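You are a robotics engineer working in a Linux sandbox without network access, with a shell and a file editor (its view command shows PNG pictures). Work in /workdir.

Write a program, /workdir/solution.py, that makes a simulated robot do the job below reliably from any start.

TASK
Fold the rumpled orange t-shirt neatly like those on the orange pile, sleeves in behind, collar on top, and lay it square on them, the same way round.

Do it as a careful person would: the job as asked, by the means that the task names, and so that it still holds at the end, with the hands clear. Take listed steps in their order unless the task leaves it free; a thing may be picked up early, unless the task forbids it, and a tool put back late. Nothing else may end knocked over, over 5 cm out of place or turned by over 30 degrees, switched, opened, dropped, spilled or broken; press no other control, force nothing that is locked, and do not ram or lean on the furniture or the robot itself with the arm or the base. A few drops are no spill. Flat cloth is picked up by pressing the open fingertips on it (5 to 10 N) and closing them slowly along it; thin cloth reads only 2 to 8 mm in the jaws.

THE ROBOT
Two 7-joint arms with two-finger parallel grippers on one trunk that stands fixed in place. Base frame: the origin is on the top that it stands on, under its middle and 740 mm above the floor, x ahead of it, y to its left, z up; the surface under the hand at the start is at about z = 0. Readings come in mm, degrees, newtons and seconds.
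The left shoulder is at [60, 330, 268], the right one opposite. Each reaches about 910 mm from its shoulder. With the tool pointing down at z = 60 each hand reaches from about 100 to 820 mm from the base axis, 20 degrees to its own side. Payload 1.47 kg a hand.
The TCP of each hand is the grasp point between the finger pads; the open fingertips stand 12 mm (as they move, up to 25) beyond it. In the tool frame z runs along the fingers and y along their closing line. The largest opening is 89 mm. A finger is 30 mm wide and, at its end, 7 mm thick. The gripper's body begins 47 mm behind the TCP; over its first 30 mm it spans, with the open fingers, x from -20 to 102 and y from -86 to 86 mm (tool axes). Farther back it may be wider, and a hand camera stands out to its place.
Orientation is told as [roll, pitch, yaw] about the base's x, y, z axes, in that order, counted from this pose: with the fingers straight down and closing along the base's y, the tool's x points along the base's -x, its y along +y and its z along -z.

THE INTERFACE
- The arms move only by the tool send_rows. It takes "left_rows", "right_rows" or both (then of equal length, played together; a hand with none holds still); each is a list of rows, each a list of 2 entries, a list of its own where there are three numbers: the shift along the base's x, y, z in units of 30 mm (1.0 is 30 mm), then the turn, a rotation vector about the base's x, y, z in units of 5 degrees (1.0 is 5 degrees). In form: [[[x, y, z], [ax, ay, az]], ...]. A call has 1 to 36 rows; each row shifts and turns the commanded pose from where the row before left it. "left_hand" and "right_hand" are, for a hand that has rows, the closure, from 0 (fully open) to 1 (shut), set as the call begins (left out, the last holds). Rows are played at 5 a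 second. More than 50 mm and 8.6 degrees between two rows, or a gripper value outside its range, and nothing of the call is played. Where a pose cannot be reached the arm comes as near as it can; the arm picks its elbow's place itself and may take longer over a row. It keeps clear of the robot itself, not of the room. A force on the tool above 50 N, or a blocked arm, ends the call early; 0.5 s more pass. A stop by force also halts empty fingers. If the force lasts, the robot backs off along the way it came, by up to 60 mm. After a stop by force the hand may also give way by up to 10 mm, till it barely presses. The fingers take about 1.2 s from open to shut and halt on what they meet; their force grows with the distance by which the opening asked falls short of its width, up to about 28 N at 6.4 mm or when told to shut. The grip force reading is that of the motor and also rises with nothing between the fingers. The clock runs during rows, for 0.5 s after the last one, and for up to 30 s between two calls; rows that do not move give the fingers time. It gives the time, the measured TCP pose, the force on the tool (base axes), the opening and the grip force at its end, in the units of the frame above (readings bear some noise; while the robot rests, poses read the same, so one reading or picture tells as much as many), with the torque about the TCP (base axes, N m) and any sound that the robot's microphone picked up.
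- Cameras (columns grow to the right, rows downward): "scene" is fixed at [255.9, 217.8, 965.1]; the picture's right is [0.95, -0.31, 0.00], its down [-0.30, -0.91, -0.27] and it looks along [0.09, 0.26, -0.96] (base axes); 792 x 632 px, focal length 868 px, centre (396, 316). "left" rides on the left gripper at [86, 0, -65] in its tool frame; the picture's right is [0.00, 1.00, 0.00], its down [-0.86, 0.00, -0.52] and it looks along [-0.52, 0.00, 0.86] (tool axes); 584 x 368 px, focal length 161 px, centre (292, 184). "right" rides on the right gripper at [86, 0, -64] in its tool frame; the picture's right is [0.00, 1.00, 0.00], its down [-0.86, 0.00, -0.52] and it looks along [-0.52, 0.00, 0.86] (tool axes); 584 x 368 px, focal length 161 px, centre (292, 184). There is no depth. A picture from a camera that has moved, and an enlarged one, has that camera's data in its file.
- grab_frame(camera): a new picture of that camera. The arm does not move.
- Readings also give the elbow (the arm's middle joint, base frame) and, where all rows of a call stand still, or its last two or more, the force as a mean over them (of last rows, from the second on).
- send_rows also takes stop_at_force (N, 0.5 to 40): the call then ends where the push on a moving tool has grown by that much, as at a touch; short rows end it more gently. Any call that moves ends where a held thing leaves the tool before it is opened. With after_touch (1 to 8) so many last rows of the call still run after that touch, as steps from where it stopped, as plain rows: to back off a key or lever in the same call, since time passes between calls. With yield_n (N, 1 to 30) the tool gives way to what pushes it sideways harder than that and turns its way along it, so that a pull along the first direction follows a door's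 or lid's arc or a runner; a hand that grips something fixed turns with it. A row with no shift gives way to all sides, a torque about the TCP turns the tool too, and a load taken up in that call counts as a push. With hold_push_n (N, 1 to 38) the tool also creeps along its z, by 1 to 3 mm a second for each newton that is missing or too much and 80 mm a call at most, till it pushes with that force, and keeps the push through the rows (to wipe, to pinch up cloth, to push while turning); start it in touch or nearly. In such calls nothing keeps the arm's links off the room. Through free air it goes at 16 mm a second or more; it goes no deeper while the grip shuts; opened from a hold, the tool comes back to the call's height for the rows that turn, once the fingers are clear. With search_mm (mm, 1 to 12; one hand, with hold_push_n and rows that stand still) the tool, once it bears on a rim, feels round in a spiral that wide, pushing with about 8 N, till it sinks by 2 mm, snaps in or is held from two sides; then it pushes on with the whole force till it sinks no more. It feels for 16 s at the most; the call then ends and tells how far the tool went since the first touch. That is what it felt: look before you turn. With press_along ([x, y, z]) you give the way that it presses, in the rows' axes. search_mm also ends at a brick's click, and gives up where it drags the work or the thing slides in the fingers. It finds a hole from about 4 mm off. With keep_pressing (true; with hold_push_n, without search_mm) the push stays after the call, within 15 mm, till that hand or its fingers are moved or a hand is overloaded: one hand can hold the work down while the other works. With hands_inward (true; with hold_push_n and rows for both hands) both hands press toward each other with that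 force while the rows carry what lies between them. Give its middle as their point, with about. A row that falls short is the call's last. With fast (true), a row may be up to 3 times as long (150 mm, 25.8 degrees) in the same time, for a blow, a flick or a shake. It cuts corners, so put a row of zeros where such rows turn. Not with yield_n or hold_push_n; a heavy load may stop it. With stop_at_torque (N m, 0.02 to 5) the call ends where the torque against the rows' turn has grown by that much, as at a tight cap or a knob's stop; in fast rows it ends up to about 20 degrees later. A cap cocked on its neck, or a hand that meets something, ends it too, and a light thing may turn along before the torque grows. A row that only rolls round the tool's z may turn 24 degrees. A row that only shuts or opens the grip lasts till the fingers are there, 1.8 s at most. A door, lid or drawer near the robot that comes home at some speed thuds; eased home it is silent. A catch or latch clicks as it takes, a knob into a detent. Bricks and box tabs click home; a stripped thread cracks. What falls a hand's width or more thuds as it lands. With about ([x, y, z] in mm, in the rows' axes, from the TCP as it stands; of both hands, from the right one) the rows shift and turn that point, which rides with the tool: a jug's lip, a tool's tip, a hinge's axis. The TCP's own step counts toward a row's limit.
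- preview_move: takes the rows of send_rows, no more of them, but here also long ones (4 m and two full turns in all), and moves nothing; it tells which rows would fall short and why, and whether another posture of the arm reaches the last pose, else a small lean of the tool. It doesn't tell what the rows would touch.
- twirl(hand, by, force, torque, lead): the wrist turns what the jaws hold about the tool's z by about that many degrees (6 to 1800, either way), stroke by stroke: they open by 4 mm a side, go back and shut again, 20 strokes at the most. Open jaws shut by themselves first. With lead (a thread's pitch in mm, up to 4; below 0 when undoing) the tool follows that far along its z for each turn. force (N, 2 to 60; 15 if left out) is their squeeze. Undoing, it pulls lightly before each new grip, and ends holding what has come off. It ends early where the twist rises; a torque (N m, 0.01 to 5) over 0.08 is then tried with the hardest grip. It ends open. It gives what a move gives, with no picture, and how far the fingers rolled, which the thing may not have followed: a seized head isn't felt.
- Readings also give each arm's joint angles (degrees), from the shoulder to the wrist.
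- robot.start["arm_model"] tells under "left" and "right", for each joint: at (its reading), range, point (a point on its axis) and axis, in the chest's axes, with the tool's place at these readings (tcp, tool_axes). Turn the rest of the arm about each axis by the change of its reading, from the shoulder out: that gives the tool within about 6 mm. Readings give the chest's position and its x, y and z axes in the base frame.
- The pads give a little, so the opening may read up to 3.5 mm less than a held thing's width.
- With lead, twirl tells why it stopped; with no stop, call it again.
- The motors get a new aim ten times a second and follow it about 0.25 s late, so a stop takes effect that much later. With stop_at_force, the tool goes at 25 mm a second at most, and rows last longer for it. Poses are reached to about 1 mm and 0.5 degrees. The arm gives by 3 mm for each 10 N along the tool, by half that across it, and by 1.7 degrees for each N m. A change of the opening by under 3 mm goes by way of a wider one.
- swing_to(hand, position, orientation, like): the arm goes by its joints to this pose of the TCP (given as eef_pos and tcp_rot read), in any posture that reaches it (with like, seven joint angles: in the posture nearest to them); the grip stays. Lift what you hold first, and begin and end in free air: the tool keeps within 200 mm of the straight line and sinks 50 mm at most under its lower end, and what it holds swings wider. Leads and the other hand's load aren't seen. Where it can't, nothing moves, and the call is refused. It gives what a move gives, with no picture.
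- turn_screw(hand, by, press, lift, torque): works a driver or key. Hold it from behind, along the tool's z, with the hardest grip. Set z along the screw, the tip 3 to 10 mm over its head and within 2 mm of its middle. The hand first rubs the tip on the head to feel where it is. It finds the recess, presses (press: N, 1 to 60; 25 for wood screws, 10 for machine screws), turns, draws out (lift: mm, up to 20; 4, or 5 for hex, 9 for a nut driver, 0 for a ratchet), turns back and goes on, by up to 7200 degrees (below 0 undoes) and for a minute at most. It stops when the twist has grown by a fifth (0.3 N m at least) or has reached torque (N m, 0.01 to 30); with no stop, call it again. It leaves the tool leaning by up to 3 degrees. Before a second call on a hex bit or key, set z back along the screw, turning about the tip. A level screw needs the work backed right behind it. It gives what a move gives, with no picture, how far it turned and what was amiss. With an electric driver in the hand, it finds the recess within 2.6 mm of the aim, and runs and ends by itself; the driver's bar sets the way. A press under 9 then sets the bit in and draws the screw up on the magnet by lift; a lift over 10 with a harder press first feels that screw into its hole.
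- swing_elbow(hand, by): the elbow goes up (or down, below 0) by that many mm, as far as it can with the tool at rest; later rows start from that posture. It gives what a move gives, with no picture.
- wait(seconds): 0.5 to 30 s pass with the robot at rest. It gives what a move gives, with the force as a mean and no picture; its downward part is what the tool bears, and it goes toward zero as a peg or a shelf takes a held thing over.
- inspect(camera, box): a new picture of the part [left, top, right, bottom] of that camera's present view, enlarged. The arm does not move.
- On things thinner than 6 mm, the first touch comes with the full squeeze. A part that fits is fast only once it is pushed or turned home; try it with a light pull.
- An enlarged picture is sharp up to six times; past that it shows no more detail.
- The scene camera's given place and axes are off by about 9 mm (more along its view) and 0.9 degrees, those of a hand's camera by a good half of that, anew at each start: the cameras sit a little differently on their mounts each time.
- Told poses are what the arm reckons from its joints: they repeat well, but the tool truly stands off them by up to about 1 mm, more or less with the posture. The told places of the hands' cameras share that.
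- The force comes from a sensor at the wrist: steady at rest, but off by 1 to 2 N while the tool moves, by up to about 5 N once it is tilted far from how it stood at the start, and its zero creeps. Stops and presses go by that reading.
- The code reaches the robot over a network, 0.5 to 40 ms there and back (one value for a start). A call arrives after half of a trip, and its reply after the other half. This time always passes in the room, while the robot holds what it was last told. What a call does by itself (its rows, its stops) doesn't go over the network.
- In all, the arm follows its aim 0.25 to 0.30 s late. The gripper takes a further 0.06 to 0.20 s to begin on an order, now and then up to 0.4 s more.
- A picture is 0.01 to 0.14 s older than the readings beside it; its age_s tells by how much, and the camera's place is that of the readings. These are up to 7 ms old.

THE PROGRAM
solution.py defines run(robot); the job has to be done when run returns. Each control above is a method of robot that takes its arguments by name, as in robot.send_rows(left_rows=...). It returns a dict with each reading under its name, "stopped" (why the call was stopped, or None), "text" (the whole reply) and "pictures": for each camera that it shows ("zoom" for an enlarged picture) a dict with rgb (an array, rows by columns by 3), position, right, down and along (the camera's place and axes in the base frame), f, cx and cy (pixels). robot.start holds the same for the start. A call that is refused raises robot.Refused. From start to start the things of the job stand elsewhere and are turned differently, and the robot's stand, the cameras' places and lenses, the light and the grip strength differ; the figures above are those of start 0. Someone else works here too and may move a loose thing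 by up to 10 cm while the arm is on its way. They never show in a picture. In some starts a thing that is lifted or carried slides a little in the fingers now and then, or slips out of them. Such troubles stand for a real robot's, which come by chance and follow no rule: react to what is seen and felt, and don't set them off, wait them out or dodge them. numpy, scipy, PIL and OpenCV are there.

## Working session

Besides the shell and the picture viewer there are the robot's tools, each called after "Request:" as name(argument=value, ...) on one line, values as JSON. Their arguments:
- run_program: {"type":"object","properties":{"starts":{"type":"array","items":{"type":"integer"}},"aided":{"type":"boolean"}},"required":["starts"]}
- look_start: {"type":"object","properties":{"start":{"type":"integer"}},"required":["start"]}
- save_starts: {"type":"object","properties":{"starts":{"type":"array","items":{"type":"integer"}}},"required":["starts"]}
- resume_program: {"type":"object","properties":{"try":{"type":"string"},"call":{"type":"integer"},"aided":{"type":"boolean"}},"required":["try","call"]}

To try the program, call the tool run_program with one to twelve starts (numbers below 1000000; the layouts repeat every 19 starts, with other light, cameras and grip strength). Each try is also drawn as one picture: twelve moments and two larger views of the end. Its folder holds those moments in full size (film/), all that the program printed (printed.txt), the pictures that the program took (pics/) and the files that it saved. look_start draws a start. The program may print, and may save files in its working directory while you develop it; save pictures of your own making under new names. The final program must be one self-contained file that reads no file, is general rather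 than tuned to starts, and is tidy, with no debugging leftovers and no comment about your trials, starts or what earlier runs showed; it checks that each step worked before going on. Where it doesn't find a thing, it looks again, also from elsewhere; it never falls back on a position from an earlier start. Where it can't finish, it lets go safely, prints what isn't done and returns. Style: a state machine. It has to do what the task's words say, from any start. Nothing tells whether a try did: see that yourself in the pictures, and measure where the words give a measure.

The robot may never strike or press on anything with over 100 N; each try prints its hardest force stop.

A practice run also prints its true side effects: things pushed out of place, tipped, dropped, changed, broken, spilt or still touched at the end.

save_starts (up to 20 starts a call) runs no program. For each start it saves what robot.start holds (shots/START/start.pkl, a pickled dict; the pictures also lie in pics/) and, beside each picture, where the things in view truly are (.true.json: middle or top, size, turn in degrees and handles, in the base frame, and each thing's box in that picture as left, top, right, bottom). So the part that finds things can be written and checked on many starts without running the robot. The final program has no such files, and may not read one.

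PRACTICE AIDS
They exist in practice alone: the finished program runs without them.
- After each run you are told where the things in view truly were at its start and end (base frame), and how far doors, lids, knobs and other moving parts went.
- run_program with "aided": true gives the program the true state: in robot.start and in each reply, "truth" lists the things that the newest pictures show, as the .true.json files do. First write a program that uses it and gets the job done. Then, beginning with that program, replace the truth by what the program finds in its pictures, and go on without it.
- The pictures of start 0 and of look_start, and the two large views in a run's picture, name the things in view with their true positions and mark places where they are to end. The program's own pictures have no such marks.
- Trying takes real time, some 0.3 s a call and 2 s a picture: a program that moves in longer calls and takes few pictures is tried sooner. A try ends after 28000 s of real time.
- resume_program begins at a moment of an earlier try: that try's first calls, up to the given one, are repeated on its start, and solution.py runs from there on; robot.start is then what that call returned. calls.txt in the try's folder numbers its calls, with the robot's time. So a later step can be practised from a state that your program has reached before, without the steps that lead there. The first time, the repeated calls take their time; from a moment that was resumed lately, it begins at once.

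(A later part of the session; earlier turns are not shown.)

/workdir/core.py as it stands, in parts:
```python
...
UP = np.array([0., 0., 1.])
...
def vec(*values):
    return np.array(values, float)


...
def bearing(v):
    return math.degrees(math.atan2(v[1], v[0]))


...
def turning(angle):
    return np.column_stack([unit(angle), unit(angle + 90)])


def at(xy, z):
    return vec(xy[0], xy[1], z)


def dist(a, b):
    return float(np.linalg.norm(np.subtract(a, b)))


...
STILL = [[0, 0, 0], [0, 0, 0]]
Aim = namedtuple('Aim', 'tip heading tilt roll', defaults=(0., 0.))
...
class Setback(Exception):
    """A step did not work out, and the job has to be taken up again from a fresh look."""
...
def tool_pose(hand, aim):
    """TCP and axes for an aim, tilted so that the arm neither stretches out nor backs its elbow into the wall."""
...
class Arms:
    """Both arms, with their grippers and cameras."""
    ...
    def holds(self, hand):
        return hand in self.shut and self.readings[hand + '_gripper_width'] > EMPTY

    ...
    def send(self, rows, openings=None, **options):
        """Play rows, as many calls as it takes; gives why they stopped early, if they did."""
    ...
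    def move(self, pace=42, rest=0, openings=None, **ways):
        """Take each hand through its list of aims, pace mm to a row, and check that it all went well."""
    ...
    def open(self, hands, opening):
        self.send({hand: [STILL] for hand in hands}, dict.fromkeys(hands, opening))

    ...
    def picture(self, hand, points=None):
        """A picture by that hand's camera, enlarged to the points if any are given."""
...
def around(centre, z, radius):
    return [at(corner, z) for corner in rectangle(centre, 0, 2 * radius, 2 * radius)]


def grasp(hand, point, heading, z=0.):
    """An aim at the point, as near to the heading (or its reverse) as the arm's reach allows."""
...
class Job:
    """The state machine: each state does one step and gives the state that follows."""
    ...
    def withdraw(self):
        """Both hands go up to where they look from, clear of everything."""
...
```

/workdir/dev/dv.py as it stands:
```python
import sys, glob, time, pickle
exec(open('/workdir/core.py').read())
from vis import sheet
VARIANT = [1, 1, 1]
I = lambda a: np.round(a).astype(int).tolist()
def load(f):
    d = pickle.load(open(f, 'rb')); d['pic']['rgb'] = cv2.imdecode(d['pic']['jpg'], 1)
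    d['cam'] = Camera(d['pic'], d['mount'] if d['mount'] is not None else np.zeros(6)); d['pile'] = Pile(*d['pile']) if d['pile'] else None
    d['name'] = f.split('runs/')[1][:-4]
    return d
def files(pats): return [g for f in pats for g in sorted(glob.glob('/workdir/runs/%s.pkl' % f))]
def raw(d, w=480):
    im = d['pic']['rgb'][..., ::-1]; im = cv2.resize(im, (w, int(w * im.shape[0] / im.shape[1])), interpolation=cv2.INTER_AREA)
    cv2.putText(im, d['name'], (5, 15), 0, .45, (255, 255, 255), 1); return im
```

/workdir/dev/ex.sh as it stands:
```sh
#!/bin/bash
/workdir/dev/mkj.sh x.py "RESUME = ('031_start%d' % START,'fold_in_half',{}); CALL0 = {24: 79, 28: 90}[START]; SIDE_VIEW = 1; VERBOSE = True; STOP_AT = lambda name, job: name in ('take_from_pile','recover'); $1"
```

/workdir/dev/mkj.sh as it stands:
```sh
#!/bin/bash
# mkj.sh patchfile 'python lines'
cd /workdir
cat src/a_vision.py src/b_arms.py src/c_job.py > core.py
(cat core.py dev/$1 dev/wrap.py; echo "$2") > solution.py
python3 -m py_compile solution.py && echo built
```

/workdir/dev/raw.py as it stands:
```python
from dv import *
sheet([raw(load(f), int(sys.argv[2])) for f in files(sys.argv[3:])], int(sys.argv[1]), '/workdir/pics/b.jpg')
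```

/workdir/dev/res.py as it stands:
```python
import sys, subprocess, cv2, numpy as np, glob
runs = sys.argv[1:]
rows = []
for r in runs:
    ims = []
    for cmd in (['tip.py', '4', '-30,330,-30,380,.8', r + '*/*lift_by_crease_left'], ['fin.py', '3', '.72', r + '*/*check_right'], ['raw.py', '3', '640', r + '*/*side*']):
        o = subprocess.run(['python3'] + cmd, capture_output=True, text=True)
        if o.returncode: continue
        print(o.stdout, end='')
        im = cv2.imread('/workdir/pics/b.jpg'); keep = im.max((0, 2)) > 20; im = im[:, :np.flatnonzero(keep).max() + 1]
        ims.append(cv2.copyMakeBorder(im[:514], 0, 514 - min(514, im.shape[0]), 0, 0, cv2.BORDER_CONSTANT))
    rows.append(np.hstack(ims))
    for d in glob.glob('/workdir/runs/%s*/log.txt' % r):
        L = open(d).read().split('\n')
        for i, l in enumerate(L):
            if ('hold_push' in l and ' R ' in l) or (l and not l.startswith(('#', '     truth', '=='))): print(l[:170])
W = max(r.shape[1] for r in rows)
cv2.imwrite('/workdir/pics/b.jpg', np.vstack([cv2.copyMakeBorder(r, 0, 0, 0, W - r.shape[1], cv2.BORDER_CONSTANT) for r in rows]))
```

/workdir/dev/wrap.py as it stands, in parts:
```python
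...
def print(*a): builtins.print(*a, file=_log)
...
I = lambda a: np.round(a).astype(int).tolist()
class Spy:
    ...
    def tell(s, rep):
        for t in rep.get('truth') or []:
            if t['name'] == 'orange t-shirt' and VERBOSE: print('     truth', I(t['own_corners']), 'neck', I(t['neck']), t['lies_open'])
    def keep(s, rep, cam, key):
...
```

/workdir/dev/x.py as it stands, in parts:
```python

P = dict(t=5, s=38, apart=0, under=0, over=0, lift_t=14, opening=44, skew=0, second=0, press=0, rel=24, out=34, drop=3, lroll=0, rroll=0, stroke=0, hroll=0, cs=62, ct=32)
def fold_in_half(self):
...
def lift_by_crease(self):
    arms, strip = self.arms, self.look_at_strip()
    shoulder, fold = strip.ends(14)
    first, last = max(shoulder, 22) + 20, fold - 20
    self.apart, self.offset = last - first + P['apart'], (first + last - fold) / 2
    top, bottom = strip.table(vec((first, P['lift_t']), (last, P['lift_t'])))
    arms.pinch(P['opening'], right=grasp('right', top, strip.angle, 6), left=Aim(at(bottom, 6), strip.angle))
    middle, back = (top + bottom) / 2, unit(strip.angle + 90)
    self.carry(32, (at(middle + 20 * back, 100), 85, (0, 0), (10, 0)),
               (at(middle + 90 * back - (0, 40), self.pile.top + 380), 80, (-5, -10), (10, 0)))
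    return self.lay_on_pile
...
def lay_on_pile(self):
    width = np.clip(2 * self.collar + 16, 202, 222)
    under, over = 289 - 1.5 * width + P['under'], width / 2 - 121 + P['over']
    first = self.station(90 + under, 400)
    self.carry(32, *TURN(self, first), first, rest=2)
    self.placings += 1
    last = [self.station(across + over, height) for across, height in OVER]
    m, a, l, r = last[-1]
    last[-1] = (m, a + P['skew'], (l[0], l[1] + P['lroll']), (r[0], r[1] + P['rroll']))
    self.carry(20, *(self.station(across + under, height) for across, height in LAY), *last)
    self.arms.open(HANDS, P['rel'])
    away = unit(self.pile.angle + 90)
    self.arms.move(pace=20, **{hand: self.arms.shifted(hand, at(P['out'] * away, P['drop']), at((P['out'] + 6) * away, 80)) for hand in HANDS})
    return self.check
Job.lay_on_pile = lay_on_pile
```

View /workdir/pics/b.jpg

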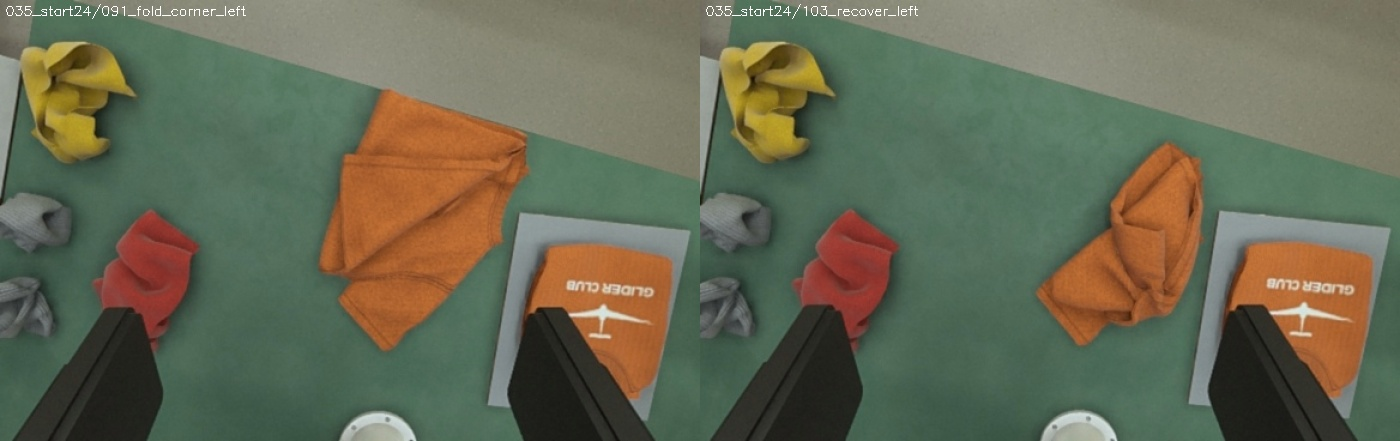

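```bash
cd /workdir/dev; python3 - <<'EOF'
s=open('x.py').read()
s=s.replace("""    arms.pinch(P['opening'], right=grasp('right', top, strip.angle, 6), left=Aim(at(bottom, 6), strip.angle))
""","""    arms.pinch(P['opening'], P['push'], 8, right=grasp('right', top, strip.angle, 4)._replace(roll=P['proll']), left=Aim(at(bottom, 4), strip.angle, 0, P['proll']))
""").replace("hroll=0,","hroll=0, proll=10, push=8,")
s+='''
def pinch(self, opening=38, push=6, rows=5, **spots):
    ways = {}
    for hand, spot in spots.items():
        fingers = tool_pose(hand, spot)[1][:, 2]
        ways[hand] = [spot._replace(tip=spot.tip + offset) for offset in (30 * UP - 70 * fingers, 40 * UP, 9 * UP)]
    self.move(openings=dict.fromkeys(spots, opening), **ways)
    self.send({hand: [STILL] * rows for hand in spots}, hold_push_n=push, press_along=[0, 0, -1])
    self.send({hand: [STILL] for hand in spots}, dict.fromkeys(spots, 0), hold_push_n=push, press_along=[0, 0, -1])
    for hand in spots:
        if not self.holds(hand):
            raise Setback(f'the {hand} hand caught no cloth')
Arms.pinch = pinch
'''
open('x.py','w').write(s)
s=open('res.py').read()
s=s.replace("    rows.append(np.hstack(ims))","    rows.append(np.hstack(ims) if ims else np.zeros((50, 50, 3), 'u1'))")
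open('res.py','w').write(s)
EOF
./ex.sh "P.update(t=10, apart=5, over=18, under=4, hroll=30); OVER = ((0, 135), (50, 85), (88, 30))"
```

```text
built
```

Request:
resume_program(try="031_start24", call=79, aided=true)

```text
start 24: the program ran to its end; ended at 243 s after 34 calls; force stops 0; side effects: none; picture: runs/036_start24/film.png
truly, at the start (base frame, mm): orange t-shirt middle [392.0, 481.0, 35.0], its own corners (two of the hem, then the upper outer ends) [[397.0, 562.0, 2.0], [415.0, 486.0, 1.0], [294.0, 464.0, 1.0], [465.0, 542.0, 3.0]], the middle of its top edge [339.0, 390.0, 2.0], 17% lying open; folded orange t-shirt middle [358.0, 83.0, 40.0], turned 101.0 degrees; folded orange t-shirt middle [347.0, 71.0, 19.0], turned 98.0 degrees; shirt board middle [353.0, 80.0, 5.0], turned 99.0 degrees
truly, at the end (base frame, mm): orange t-shirt middle [356.0, 102.0, 62.0], its own corners (two of the hem, then the upper outer ends) [[269.0, 49.0, 52.0], [238.0, 156.0, 50.0], [329.0, 61.0, 76.0], [333.0, 123.0, 51.0]], the middle of its top edge [231.0, 80.0, 46.0], 29% lying open; folded orange t-shirt middle [358.0, 83.0, 40.0], turned 101.0 degrees; folded orange t-shirt middle [347.0, 71.0, 19.0], turned 98.0 degrees; shirt board middle [353.0, 80.0, 5.0], turned 99.0 degrees
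```

```bash
cd /workdir/dev; python3 res.py 036
```

```text
036_start24/102_check_right pile est [1, -3] -1.5 48  H[-94, -16, 52] H[-104, 95, 50] S[-33, -16, 76] S[-17, 44, 51] N[-125, 21, 46] box [[119, -75], [101, 125], [-112, 121], [-112, -87]] top 86
   strip angle 89.9 wav 1.1 collar 100.0 miss 2.7 ends [21, 492] widths [305, 356, 283, 275, 275, 278]
   strip angle 86.5 wav 1.4 collar 107.7 miss 2.8 ends [22, 251] widths [312, 355, 280, 174, 0, 0]
#93 97r 207.0s | L [595, 460, 27] F[-2.2, 0.2, 7.7] w44.4 ex286 | R [584, 263, 31] F[1.1, -0.5, 7.1] w45.2 ex314 hold_push_n
#94 113r 209.2s | L [595, 461, 32] F[-3.2, -0.4, 9.4] w6.4 ex283 | R [583, 264, 32] F[0.1, 1.6, 8.3] w5.2 ex314 hold_push_n
   score 0.96 shift [-23.   3.] turn 1.5 body [ 87. 125.] reach [ 94. 133.] ends [133. 124.]
check: it lies off the pile
stopping
The shirt lies folded on the pile.
```

View /workdir/pics/b.jpg

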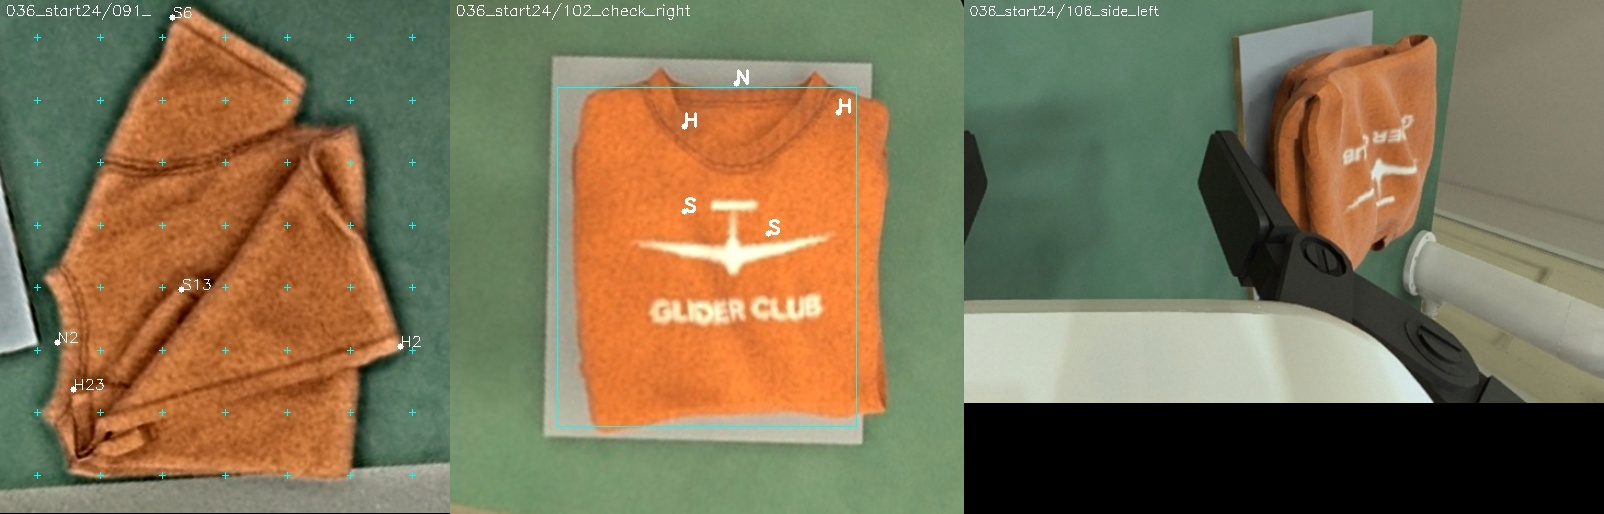

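```bash
cd /workdir/dev; python3 - <<'EOF'
s=open('x.py').read()
s=s.replace("(first + last - fold) / 2","(first + last - fold) / 2 + P['along']").replace("hroll=0,","hroll=0, along=6,")
open('x.py','w').write(s)
EOF
./ex.sh "P.update(t=10, apart=5, over=-1, under=-15, hroll=30); OVER = ((0, 135), (50, 85), (88, 30))"
```

```text
built
```

Request:
resume_program(try="031_start28", call=90, aided=true)

```text
start 28: the program ran to its end; ended at 280 s after 35 calls; force stops 0; side effects: none; picture: runs/037_start28/film.png
truly, at the start (base frame, mm): orange t-shirt middle [392.0, 481.0, 35.0], its own corners (two of the hem, then the upper outer ends) [[397.0, 562.0, 2.0], [415.0, 486.0, 1.0], [294.0, 464.0, 1.0], [465.0, 542.0, 3.0]], the middle of its top edge [339.0, 390.0, 2.0], 17% lying open; folded orange t-shirt middle [360.0, 47.0, 40.0], turned 65.0 degrees; folded orange t-shirt middle [350.0, 42.0, 19.0], turned 62.0 degrees; shirt board middle [354.0, 47.0, 5.0], turned 64.0 degrees
truly, at the end (base frame, mm): orange t-shirt middle [367.0, 34.0, 62.0], its own corners (two of the hem, then the upper outer ends) [[280.0, 42.0, 52.0], [315.0, 170.0, 52.0], [312.0, 3.0, 73.0], [357.0, 50.0, 51.0]], the middle of its top edge [254.0, 97.0, 52.0], 31% lying open; folded orange t-shirt middle [360.0, 47.0, 40.0], turned 65.0 degrees; folded orange t-shirt middle [350.0, 42.0, 19.0], turned 62.0 degrees; shirt board middle [354.0, 47.0, 5.0], turned 64.0 degrees
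```

```bash
cd /workdir/dev; python3 res.py 037
```

```text
037_start28/113_check_right pile est [-1, -6] -0.8 51  H[-70, -38, 52] H[-93, 92, 52] S[-25, -60, 73] S[-4, 1, 51] N[-117, 1, 52] box [[113, 91], [-87, 115], [-98, -119], [131, -115]] top 86
   strip angle 93.8 wav 1.3 collar 98.5 miss 3.3 ends [25, 506] widths [288, 348, 282, 273, 277, 280]
   strip angle 93.7 wav 0.8 collar 104.5 miss 3.1 ends [21, 254] widths [289, 351, 287, 190, 0, 0]
#104 84r 236.9s | L [584, 449, 27] F[-1.4, 0.1, 7.6] w45.2 ex273 | R [595, 248, 27] F[-1.3, -1.3, 7.7] w45.2 ex327 hold_push_n
#105 94r 238.5s | L [584, 449, 32] F[-1.6, 0.6, 8.6] w7.1 ex271 | R [594, 251, 31] F[-1.4, 1.3, 9.0] w5.3 ex325 hold_push_n
   score 0.94 shift [-14.   9.] turn 3.0 body [115. 109.] reach [118. 125.] ends [129. 132.]
check: it lies off the pile and it is too wide and something sticks out
stopping
The shirt lies folded on the pile.
```

View /workdir/pics/b.jpg

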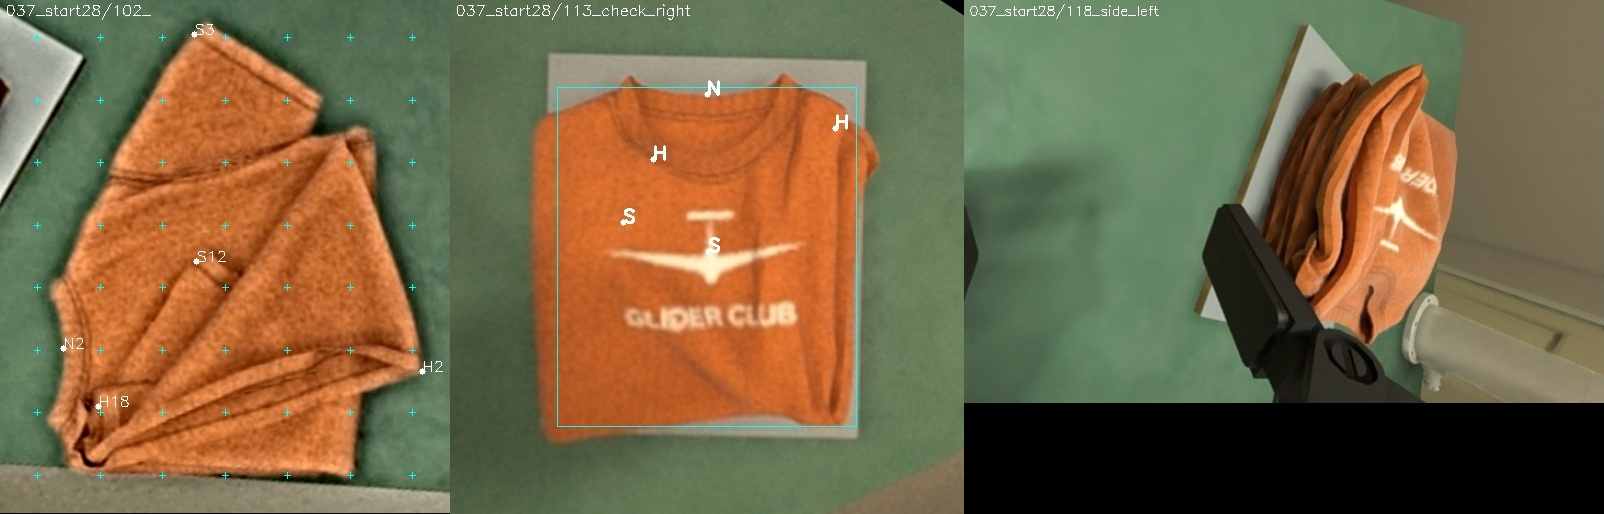

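```bash
cd /workdir/dev; grep -A1 -E "^#(9[3-9]|100) " ../runs/037_start28/log.txt | cut -c1-150; ./ex.sh "P.update(t=19, apart=5, over=1, under=0, hroll=30, lift_t=16, opening=48); OVER = ((0, 135), (50, 85), (88, 30))"
```

```text
#93 picture 093_fold_in_half_left
   strip angle 93.8 wav 1.3 collar 98.5 miss 3.3 ends [25, 506] widths [288, 348, 282, 273, 277, 280]
#94 9r 215.8s | L [548, 696, 31] F[-0.3, 0.0, 0.2] w46.1 ex256 
     truth [[292, 682, 3], [511, 697, 8], [421, 320, 11], [239, 312, 2]] neck [501, 220, 2] 0.74
#95 15r 217.4s | L [549, 696, 28] F[-1.9, -0.7, 6.1] w46.4 ex258 hold_push_n
     truth [[292, 682, 3], [512, 698, 8], [421, 320, 11], [239, 312, 2]] neck [501, 220, 2] 0.74
#96 24r 219.0s | L [550, 696, 30] F[-0.2, -1.7, 6.0] w3.2 ex258 hold_push_n
     truth [[295, 689, 10], [521, 699, 5], [429, 335, 11], [248, 318, 3]] neck [511, 235, 2] 0.74
#97 50r 224.2s | L [583, 256, 39] F[-0.3, 0.8, 0.4] w2.7 ex257 
     truth [[505, 518, 3], [551, 267, 22], [429, 332, 12], [248, 318, 3]] neck [507, 230, 2] 0.42
#98 56r 225.3s | L [582, 255, 38] F[-0.5, 0.7, 0.3] w24.0 ex257 
     truth [[505, 518, 2], [550, 264, 22], [429, 332, 12], [248, 318, 3]] neck [506, 230, 2] 0.43
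#99 62r 226.7s | L [583, 234, 117] F[-0.6, 0.7, -0.1] w24.0 ex232 
     truth [[505, 518, 2], [550, 261, 18], [429, 332, 12], [248, 318, 3]] neck [506, 230, 2] 0.43
--
#100 64r 230.1s | L [440, 499, 591] F[0.0, 0.0, 0.3] w88.7 ex35 | R [382, 2, 346] F[0.4, 0.2, -0.4] w88.7 ex64 
     truth [[505, 518, 2], [550, 261, 18], [429, 332, 12], [248, 318, 3]] neck [506, 230, 2] 0.43
built
```

Request:
resume_program(try="031_start28", call=90, aided=true)

```text
start 28: the program ran to its end; ended at 277 s after 31 calls; force stops 0; side effects: none; picture: runs/038_start28/film.png
truly, at the start (base frame, mm): orange t-shirt middle [392.0, 481.0, 35.0], its own corners (two of the hem, then the upper outer ends) [[397.0, 562.0, 2.0], [415.0, 486.0, 1.0], [294.0, 464.0, 1.0], [465.0, 542.0, 3.0]], the middle of its top edge [339.0, 390.0, 2.0], 17% lying open; folded orange t-shirt middle [360.0, 47.0, 40.0], turned 65.0 degrees; folded orange t-shirt middle [350.0, 42.0, 19.0], turned 62.0 degrees; shirt board middle [354.0, 47.0, 5.0], turned 64.0 degrees
truly, at the end (base frame, mm): orange t-shirt middle [372.0, 35.0, 62.0], its own corners (two of the hem, then the upper outer ends) [[275.0, 32.0, 57.0], [294.0, 144.0, 52.0], [320.0, -2.0, 68.0], [360.0, 59.0, 51.0]], the middle of its top edge [257.0, 101.0, 52.0], 30% lying open; folded orange t-shirt middle [360.0, 47.0, 40.0], turned 65.0 degrees; folded orange t-shirt middle [350.0, 42.0, 19.0], turned 62.0 degrees; shirt board middle [354.0, 47.0, 5.0], turned 64.0 degrees
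```

Request:
resume_program(try="031_start24", call=79, aided=true)

```text
start 24: the program ran to its end; ended at 246 s after 34 calls; force stops 0; side effects: none; picture: runs/039_start24/film.png
truly, at the start (base frame, mm): orange t-shirt middle [392.0, 481.0, 35.0], its own corners (two of the hem, then the upper outer ends) [[397.0, 562.0, 2.0], [415.0, 486.0, 1.0], [294.0, 464.0, 1.0], [465.0, 542.0, 3.0]], the middle of its top edge [339.0, 390.0, 2.0], 17% lying open; folded orange t-shirt middle [358.0, 83.0, 40.0], turned 101.0 degrees; folded orange t-shirt middle [347.0, 71.0, 19.0], turned 98.0 degrees; shirt board middle [353.0, 80.0, 5.0], turned 99.0 degrees
truly, at the end (base frame, mm): orange t-shirt middle [364.0, 89.0, 63.0], its own corners (two of the hem, then the upper outer ends) [[274.0, 56.0, 52.0], [243.0, 129.0, 52.0], [335.0, 50.0, 70.0], [345.0, 115.0, 51.0]], the middle of its top edge [242.0, 67.0, 51.0], 29% lying open; folded orange t-shirt middle [358.0, 83.0, 40.0], turned 101.0 degrees; folded orange t-shirt middle [347.0, 71.0, 19.0], turned 98.0 degrees; shirt board middle [353.0, 80.0, 5.0], turned 99.0 degrees
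```

```bash
cd /workdir/dev; python3 res.py 038 039
```

```text
038_start28/113_check_right pile est [-1, -6] -0.8 51  H[-71, -50, 57] H[-101, 60, 52] S[-16, -61, 68] S[-5, 11, 51] N[-116, 5, 52] box [[110, 101], [-105, 95], [-94, -115], [132, -103]] top 89
   strip angle 93.8 wav 1.4 collar 98.5 miss 3.2 ends [25, 506] widths [289, 349, 282, 273, 277, 280]
   strip angle 93.3 wav 0.9 collar 102.5 miss 3.1 ends [20, 252] widths [289, 351, 287, 190, 0, 0]
#104 83r 237.3s | L [583, 444, 26] F[-2.0, 0.0, 7.3] w48.5 ex273 | R [594, 247, 27] F[-1.3, -1.3, 7.9] w48.5 ex326 hold_push_n
#105 94r 239.1s | L [584, 443, 31] F[-2.7, -0.9, 9.7] w6.8 ex272 | R [592, 249, 32] F[-1.4, 2.1, 9.1] w5.3 ex327 hold_push_n
   score 0.95 shift [-7. 15.] turn 1.5 body [111. 106.] reach [114. 113.] ends [129. 134.]
   PASSED
The shirt lies folded on the pile.
039_start24/102_check_right pile est [1, -3] -1.5 48  H[-88, -10, 52] H[-104, 67, 52] S[-29, -28, 70] S[-7, 34, 51] N[-117, 6, 51] box [[116, -96], [113, 105], [-93, 121], [-105, -103]] top 95
   strip angle 89.9 wav 1.1 collar 100.0 miss 2.7 ends [21, 492] widths [305, 356, 283, 275, 275, 278]
   strip angle 89.0 wav 1.2 collar 105.9 miss 3.0 ends [21, 245] widths [310, 356, 283, 179, 0, 0]
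#93 78r 206.9s | L [587, 463, 26] F[-2.1, 0.3, 8.0] w48.8 ex282 | R [582, 271, 28] F[-0.9, -1.0, 7.2] w49.2 ex314 hold_push_n
#94 122r 212.4s | L [587, 463, 32] F[-1.6, 0.3, 8.1] w6.8 ex280 | R [583, 272, 32] F[0.0, 1.1, 7.5] w7.2 ex314 hold_push_n
   score 0.98 shift [-13.  -6.] turn 1.5 body [101. 120.] reach [106. 126.] ends [133. 127.]
check: it lies off the pile
stopping
The shirt lies folded on the pile.
```

View /workdir/pics/b.jpg

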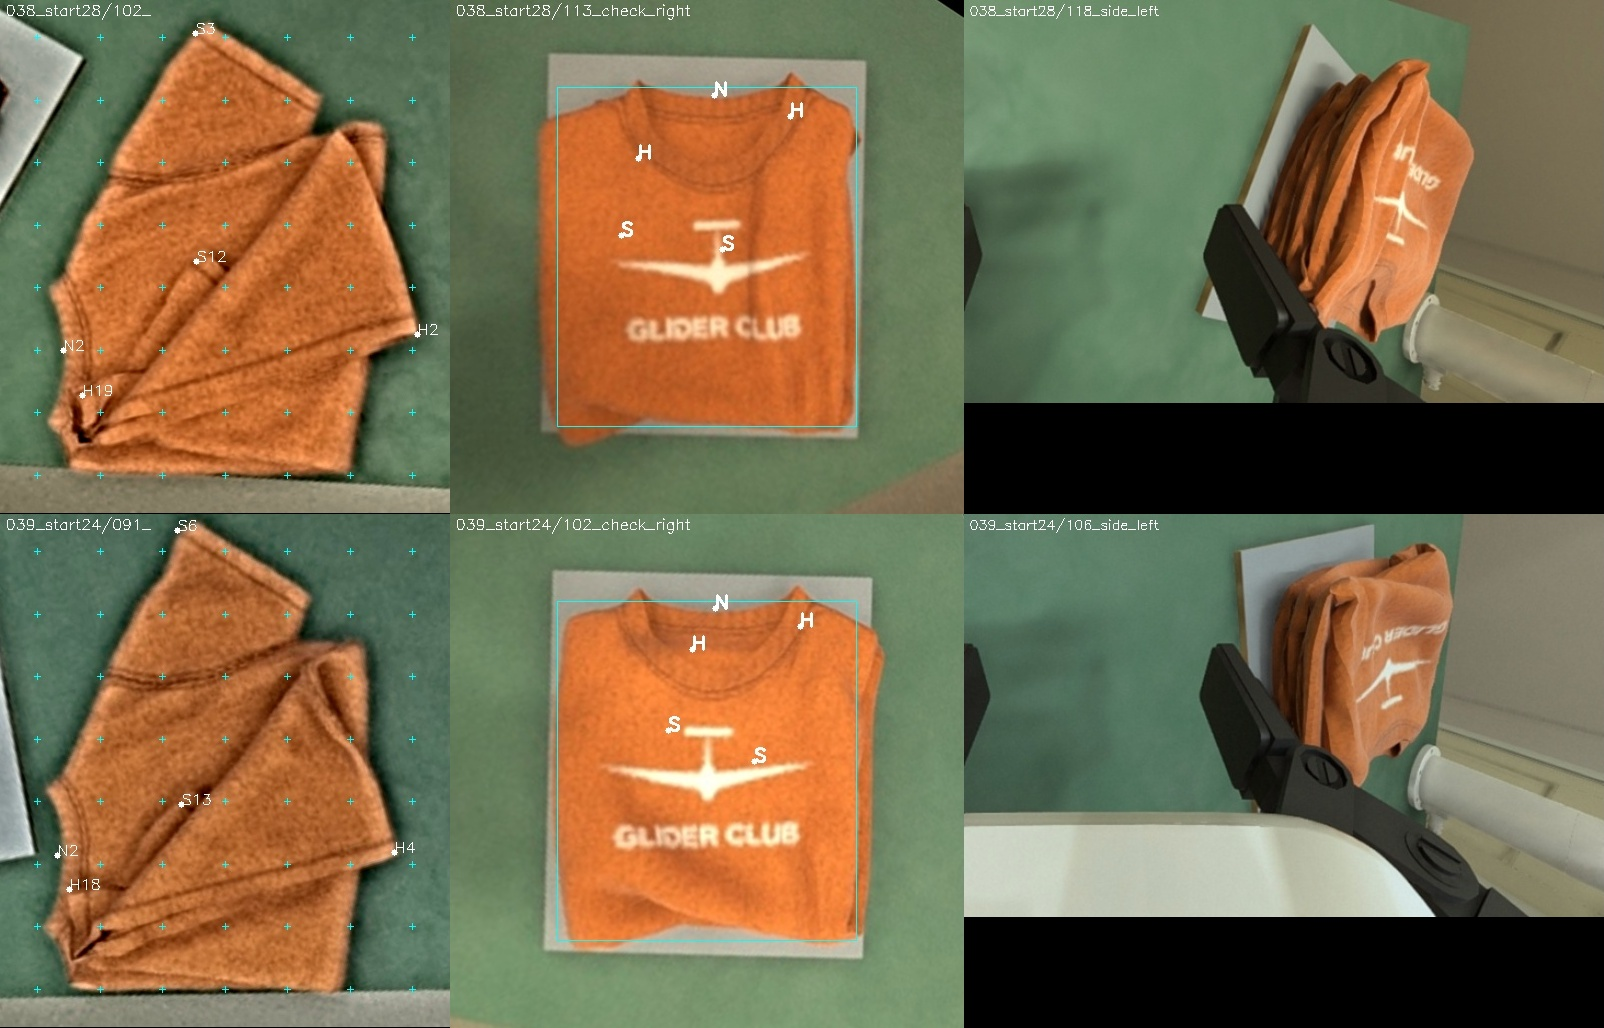

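```bash
cd /workdir/dev; python3 - <<'EOF'
s=open('wrap.py').read()
s=s.replace("I(t['neck']), t['lies_open'])","I(t['neck']), t['lies_open'], 'top', t['top_z'])")
open('wrap.py','w').write(s)
s=open('x.py').read()
s=s.replace("""    return self.check
Job.lay_on_pile""","""    if P['press']:
        arms, pile = self.arms, self.pile
        arms.move(left=[Aim(vec(400, 330, 330), 30)]); self.withdraw()
        arms.robot.state = 'before_check'; arms.picture('right', around(pile.centre, pile.top, 240))
        for spot in ((85, -65), (85, 30), (-10, -70)):
            point = pile.centre + turning(pile.angle) @ vec(*spot)
            aim = lambda z: Aim(at(point, pile.top + z), pile.angle)
            arms.move(right=[aim(70), aim(28)], openings={'right': 50})
            arms.send({'right': [STILL] * 8}, hold_push_n=5)
            arms.move(right=[aim(70)])
    return self.check
Job.lay_on_pile""")
open('x.py','w').write(s)
EOF
./ex.sh "P.update(t=15, apart=5, over=-2, under=-3, hroll=30, lift_t=16, opening=48, press=1, along=4); OVER = ((0, 135), (50, 85), (88, 30))"
```

```text
built
```

Request:
resume_program(try="031_start24", call=79, aided=true)

```text
start 24: the program ran to its end; ended at 266 s after 43 calls; force stops 0; side effects: none; picture: runs/040_start24/film.png
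truly, at the start (base frame, mm): orange t-shirt middle [392.0, 481.0, 35.0], its own corners (two of the hem, then the upper outer ends) [[397.0, 562.0, 2.0], [415.0, 486.0, 1.0], [294.0, 464.0, 1.0], [465.0, 542.0, 3.0]], the middle of its top edge [339.0, 390.0, 2.0], 17% lying open; folded orange t-shirt middle [358.0, 83.0, 40.0], turned 101.0 degrees; folded orange t-shirt middle [347.0, 71.0, 19.0], turned 98.0 degrees; shirt board middle [353.0, 80.0, 5.0], turned 99.0 degrees
truly, at the end (base frame, mm): orange t-shirt middle [361.0, 85.0, 63.0], its own corners (two of the hem, then the upper outer ends) [[266.0, 32.0, 57.0], [245.0, 137.0, 52.0], [335.0, 45.0, 66.0], [340.0, 116.0, 51.0]], the middle of its top edge [238.0, 58.0, 58.0], 28% lying open; folded orange t-shirt middle [358.0, 83.0, 40.0], turned 101.0 degrees; folded orange t-shirt middle [347.0, 71.0, 19.0], turned 98.0 degrees; shirt board middle [353.0, 80.0, 5.0], turned 99.0 degrees
```

```bash
cd /workdir/dev; python3 res.py 040; sed -n '/== lay_on_pile/,$p' ../runs/040_start24/log.txt | grep -E "^#|top" | cut -c1-140 | sed 's/truth.*neck/neck/'
```

```text
040_start24/102_before_check_right pile est [1, -3] -1.5 48  H[-100, -33, 57] H[-101, 75, 52] S[-33, -34, 69] S[-11, 36, 51] N[-123, 0, 58] box [[115, -80], [107, 97], [-93, 115], [-109, -97]] top 95
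040_start24/114_check_right pile est [1, -3] -1.5 48  H[-100, -33, 57] H[-101, 75, 52] S[-30, -33, 66] S[-11, 36, 51] N[-123, -2, 58] box [[114, -79], [108, 97], [-92, 115], [-107, -96]] top 89
   strip angle 89.9 wav 1.1 collar 100.0 miss 2.7 ends [21, 492] widths [305, 356, 283, 275, 275, 278]
   strip angle 87.7 wav 1.1 collar 103.8 miss 3.0 ends [21, 248] widths [310, 356, 279, 178, 0, 0]
#93 73r 206.9s | L [591, 460, 26] F[-2.1, 0.0, 7.9] w48.8 ex286 | R [583, 266, 27] F[-0.4, -1.2, 7.2] w49.2 ex313 hold_push_n
#94 84r 208.4s | L [591, 461, 32] F[-3.7, 0.3, 10.2] w6.4 ex283 | R [584, 268, 32] F[0.0, 1.0, 10.3] w6.0 ex315 hold_push_n
#104 197r 238.2s | R [455, 31, 88] F[0.0, -0.4, 1.6] w50.0 ex189 hold_push_n
#107 219r 243.6s | R [440, 124, 85] F[-0.5, -0.3, 3.0] w50.0 ex208 hold_push_n
#110 237r 249.1s | R [361, 9, 84] F[0.2, -0.1, 2.4] w50.0 ex135 hold_push_n
   score 0.97 shift [-12.  -6.] turn 1.5 body [103. 113.] reach [109. 124.] ends [135. 120.]
   PASSED
The shirt lies folded on the pile.
#96 121r 215.8s | L [448, 159, 468] F[-2.3, -0.3, -2.4] w6.0 ex69 | R [272, 114, 471] F[1.4, 0.4, -0.2] w5.6 ex82 
     neck [239, 104, 365] 0.09 top 473.0
#97 164r 223.6s | L [444, 179, 100] F[-2.3, -0.9, -1.7] w6.0 ex128 | R [267, 133, 101] F[1.4, -0.1, 0.7] w5.6 ex129 
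     neck [236, 59, 58] 0.24 top 104.0
#98 170r 224.7s | L [444, 179, 100] F[-0.9, -0.2, -1.4] w24.0 ex128 | R [267, 133, 101] F[-0.2, 0.1, -0.2] w24.4 ex129 
     neck [236, 58, 56] 0.25 top 98.0
#99 179r 226.5s | L [437, 219, 180] F[-0.9, -0.3, -1.6] w24.0 ex73 | R [261, 173, 180] F[-0.1, 0.2, -0.1] w24.4 ex115 
     neck [237, 59, 58] 0.28 top 95.0
#100 180r 228.5s | L [401, 331, 353] F[-0.3, 0.2, -0.4] w24.0 ex-22 
     neck [237, 59, 58] 0.28 top 95.0
#101 182r 232.2s | L [440, 499, 590] F[0.2, -0.3, -0.3] w88.8 ex33 | R [386, 39, 344] F[-0.1, 0.4, -0.3] w88.8 ex101 
     neck [237, 59, 58] 0.28 top 95.0
#102 picture 102_before_check_right
#103 187r 236.1s | R [454, 31, 100] F[0.2, -0.1, 0.4] w50.0 ex185 
     neck [237, 59, 57] 0.27 top 88.0
#104 197r 238.2s | R [455, 31, 88] F[0.0, -0.4, 1.6] w50.0 ex189 hold_push_n
     neck [237, 59, 58] 0.27 top 87.0
#105 202r 239.2s | R [454, 28, 140] F[-0.2, -0.3, -0.4] w50.0 ex171 
     neck [237, 59, 58] 0.28 top 88.0
#106 208r 241.4s | R [439, 124, 99] F[-0.2, -0.1, -0.4] w50.0 ex204 
     neck [237, 59, 58] 0.28 top 88.0
#107 219r 243.6s | R [440, 124, 85] F[-0.5, -0.3, 3.0] w50.0 ex208 hold_push_n
     neck [237, 59, 55] 0.28 top 88.0
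#108 225r 245.3s | R [438, 124, 138] F[-0.1, -0.1, -0.2] w50.0 ex195 
     neck [237, 59, 57] 0.28 top 89.0
#109 227r 246.9s | R [361, 9, 99] F[-0.1, -0.1, -0.5] w50.0 ex127 
     neck [237, 59, 58] 0.28 top 89.0
#110 237r 249.1s | R [361, 9, 84] F[0.2, -0.1, 2.4] w50.0 ex135 hold_push_n
     neck [238, 58, 59] 0.28 top 90.0
#111 242r 250.1s | R [362, 9, 140] F[-0.3, -0.2, -0.2] w50.0 ex110 
     neck [238, 58, 58] 0.28 top 89.0
#112 243r 252.0s | L [400, 330, 353] F[-0.5, 0.3, -0.1] w88.8 ex-23 
     neck [238, 58, 58] 0.28 top 89.0
#113 246r 255.8s | L [440, 500, 590] F[0.3, -0.3, 0.0] w88.8 ex32 | R [387, 40, 344] F[0.1, 0.0, -0.2] w88.8 ex101 
     neck [238, 58, 58] 0.28 top 89.0
#114 picture 114_check_right
#115 248r 258.0s | L [425, 420, 275] F[-0.1, -0.2, -0.4] w88.8 ex-65 
     neck [238, 58, 58] 0.28 top 89.0
#116 248r 258.9s swing left [-65, 395, 530] [-63, 379, 535] 
#117 249r 259.9s | L [422, 423, 233] F[0.0, -0.7, -0.6] w88.8 ex-76 
     neck [238, 58, 58] 0.28 top 89.0
#118 250r 261.1s swing left [-77, 389, 526] [-57, 320, 542] 
#119 250r 262.4s | L [421, 431, 103] F[-0.2, -1.0, -1.6] w88.8 ex46 
     neck [238, 58, 58] 0.28 top 89.0
#120 picture 120_side_left
#121 252r 264.0s | L [425, 420, 276] F[0.0, -0.2, 0.1] w88.8 ex-50 
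     neck [238, 58, 58] 0.28 top 89.0
#122 253r 266.2s | L [440, 499, 590] F[0.0, -0.4, -0.1] w88.8 ex42 | R [386, 40, 343] F[0.1, -0.1, 0.0] w88.8 ex101 
     neck [238, 58, 58] 0.28 top 89.0
```

View /workdir/pics/b.jpg

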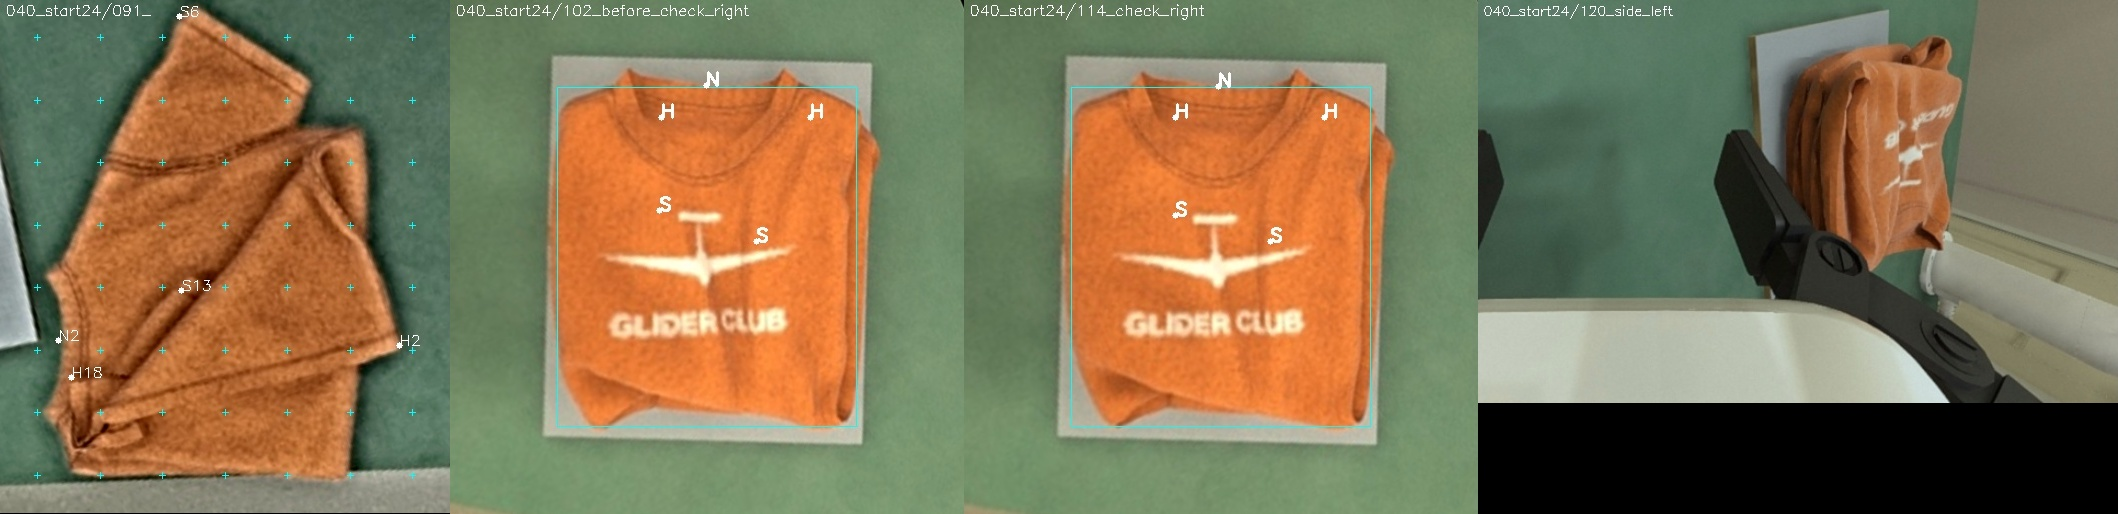

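```bash
cd /workdir/dev; cat > hang.py <<'EOF'
from dv import *
import re
for d in sorted(sum((glob.glob('/workdir/runs/%s*/log.txt' % r) for r in sys.argv[1:]), [])):
    L = open(d).read().split('\n')
    for i, l in enumerate(L[:-1]):
        m = re.search(r'L (\[.*?\]) F.*?R (\[.*?\]) F', l)
        if m and 'truth' in L[i + 1]:
            a, b = vec(*eval(m[1])), vec(*eval(m[2]))
            if a[2] > 420 and b[2] > 420 and dist(a, b) < 230:
                pts = eval(re.search(r'truth (\[\[.*?\]\])', L[i + 1])[1]) + [eval(re.search(r'neck (\[.*?\])', L[i + 1])[1])]
                ang = bearing(a - b)
                print(d.split('/')[3], l.split()[0], round(dist(a, b)), *['%s%s' % (n, I([*((vec(*p[:2]) - b[:2]) @ turning(ang)), p[2] - b[2]])) for n, p in zip('HHSSN', pts)])
EOF
python3 hang.py 030 032 033 036 037 038 039 040; python3 raw.py 3 640 '032*/09[69]*' '033*/*scene*' '030*/124*' '033*/*lift_by_crease_right*' 
```

```text
030_start1 #123 191 H[17, 58, -262] H[-12, 11, -64] S[75, -2, -152] S[110, 14, -381] N[-11, 3, -125]
030_start1 #125 185 H[17, 68, -274] H[-27, 6, -60] S[59, -3, -150] S[104, 9, -384] N[-23, 4, -131]
032_start24 #95 184 H[70, 93, -234] H[-11, 18, -63] S[72, -7, -164] S[110, 6, -389] N[-16, 0, -135]
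032_start24 #98 173 H[39, 90, -246] H[-32, 21, -58] S[50, -7, -160] S[85, 9, -385] N[-34, -8, -126]
032_start24 #101 175 H[35, 90, -246] H[-32, 21, -59] S[50, -7, -161] S[83, 4, -387] N[-35, -10, -127]
033_start28 #106 185 H[-8, 39, -239] H[-6, 20, -35] S[80, -1, -187] S[116, 5, -378] N[-11, 0, -123]
033_start28 #109 179 H[-12, 58, -247] H[-18, 27, -29] S[62, 1, -184] S[98, -1, -378] N[-26, 3, -120]
033_start28 #112 176 H[-8, 57, -249] H[-18, 27, -29] S[61, -1, -184] S[98, -3, -378] N[-26, 2, -120]
036_start24 #95 195 H[26, 88, -241] H[-1, 23, -62] S[82, -1, -156] S[95, 24, -379] N[-14, 3, -115]
036_start24 #96 186 H[48, 85, -249] H[-21, 30, -51] S[61, -1, -151] S[63, 11, -374] N[-32, 2, -104]
037_start28 #106 199 H[98, 72, -242] H[2, 19, -37] S[83, 4, -174] S[109, 3, -367] N[-15, -7, -111]
037_start28 #107 192 H[54, 85, -257] H[-9, 25, -33] S[63, 4, -172] S[85, -13, -366] N[-30, -6, -105]
038_start28 #106 197 H[31, 66, -247] H[-6, 21, -53] S[87, 0, -173] S[105, 2, -364] N[-11, -15, -103]
038_start28 #107 190 H[16, 51, -258] H[-17, 25, -55] S[70, 2, -171] S[83, -10, -361] N[-27, -7, -97]
039_start24 #95 190 H[19, 61, -271] H[-12, 14, -69] S[76, 0, -149] S[95, 10, -379] N[-15, -6, -115]
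039_start24 #96 179 H[-1, 64, -271] H[-30, 13, -59] S[53, -1, -144] S[65, 4, -376] N[-34, -9, -108]
040_start24 #95 192 H[4, 38, -242] H[-9, 21, -62] S[74, -2, -150] S[96, 21, -377] N[-15, -1, -114]
040_start24 #96 182 H[-6, 55, -242] H[-28, 26, -51] S[53, -2, -145] S[62, 11, -376] N[-34, -2, -106]
```

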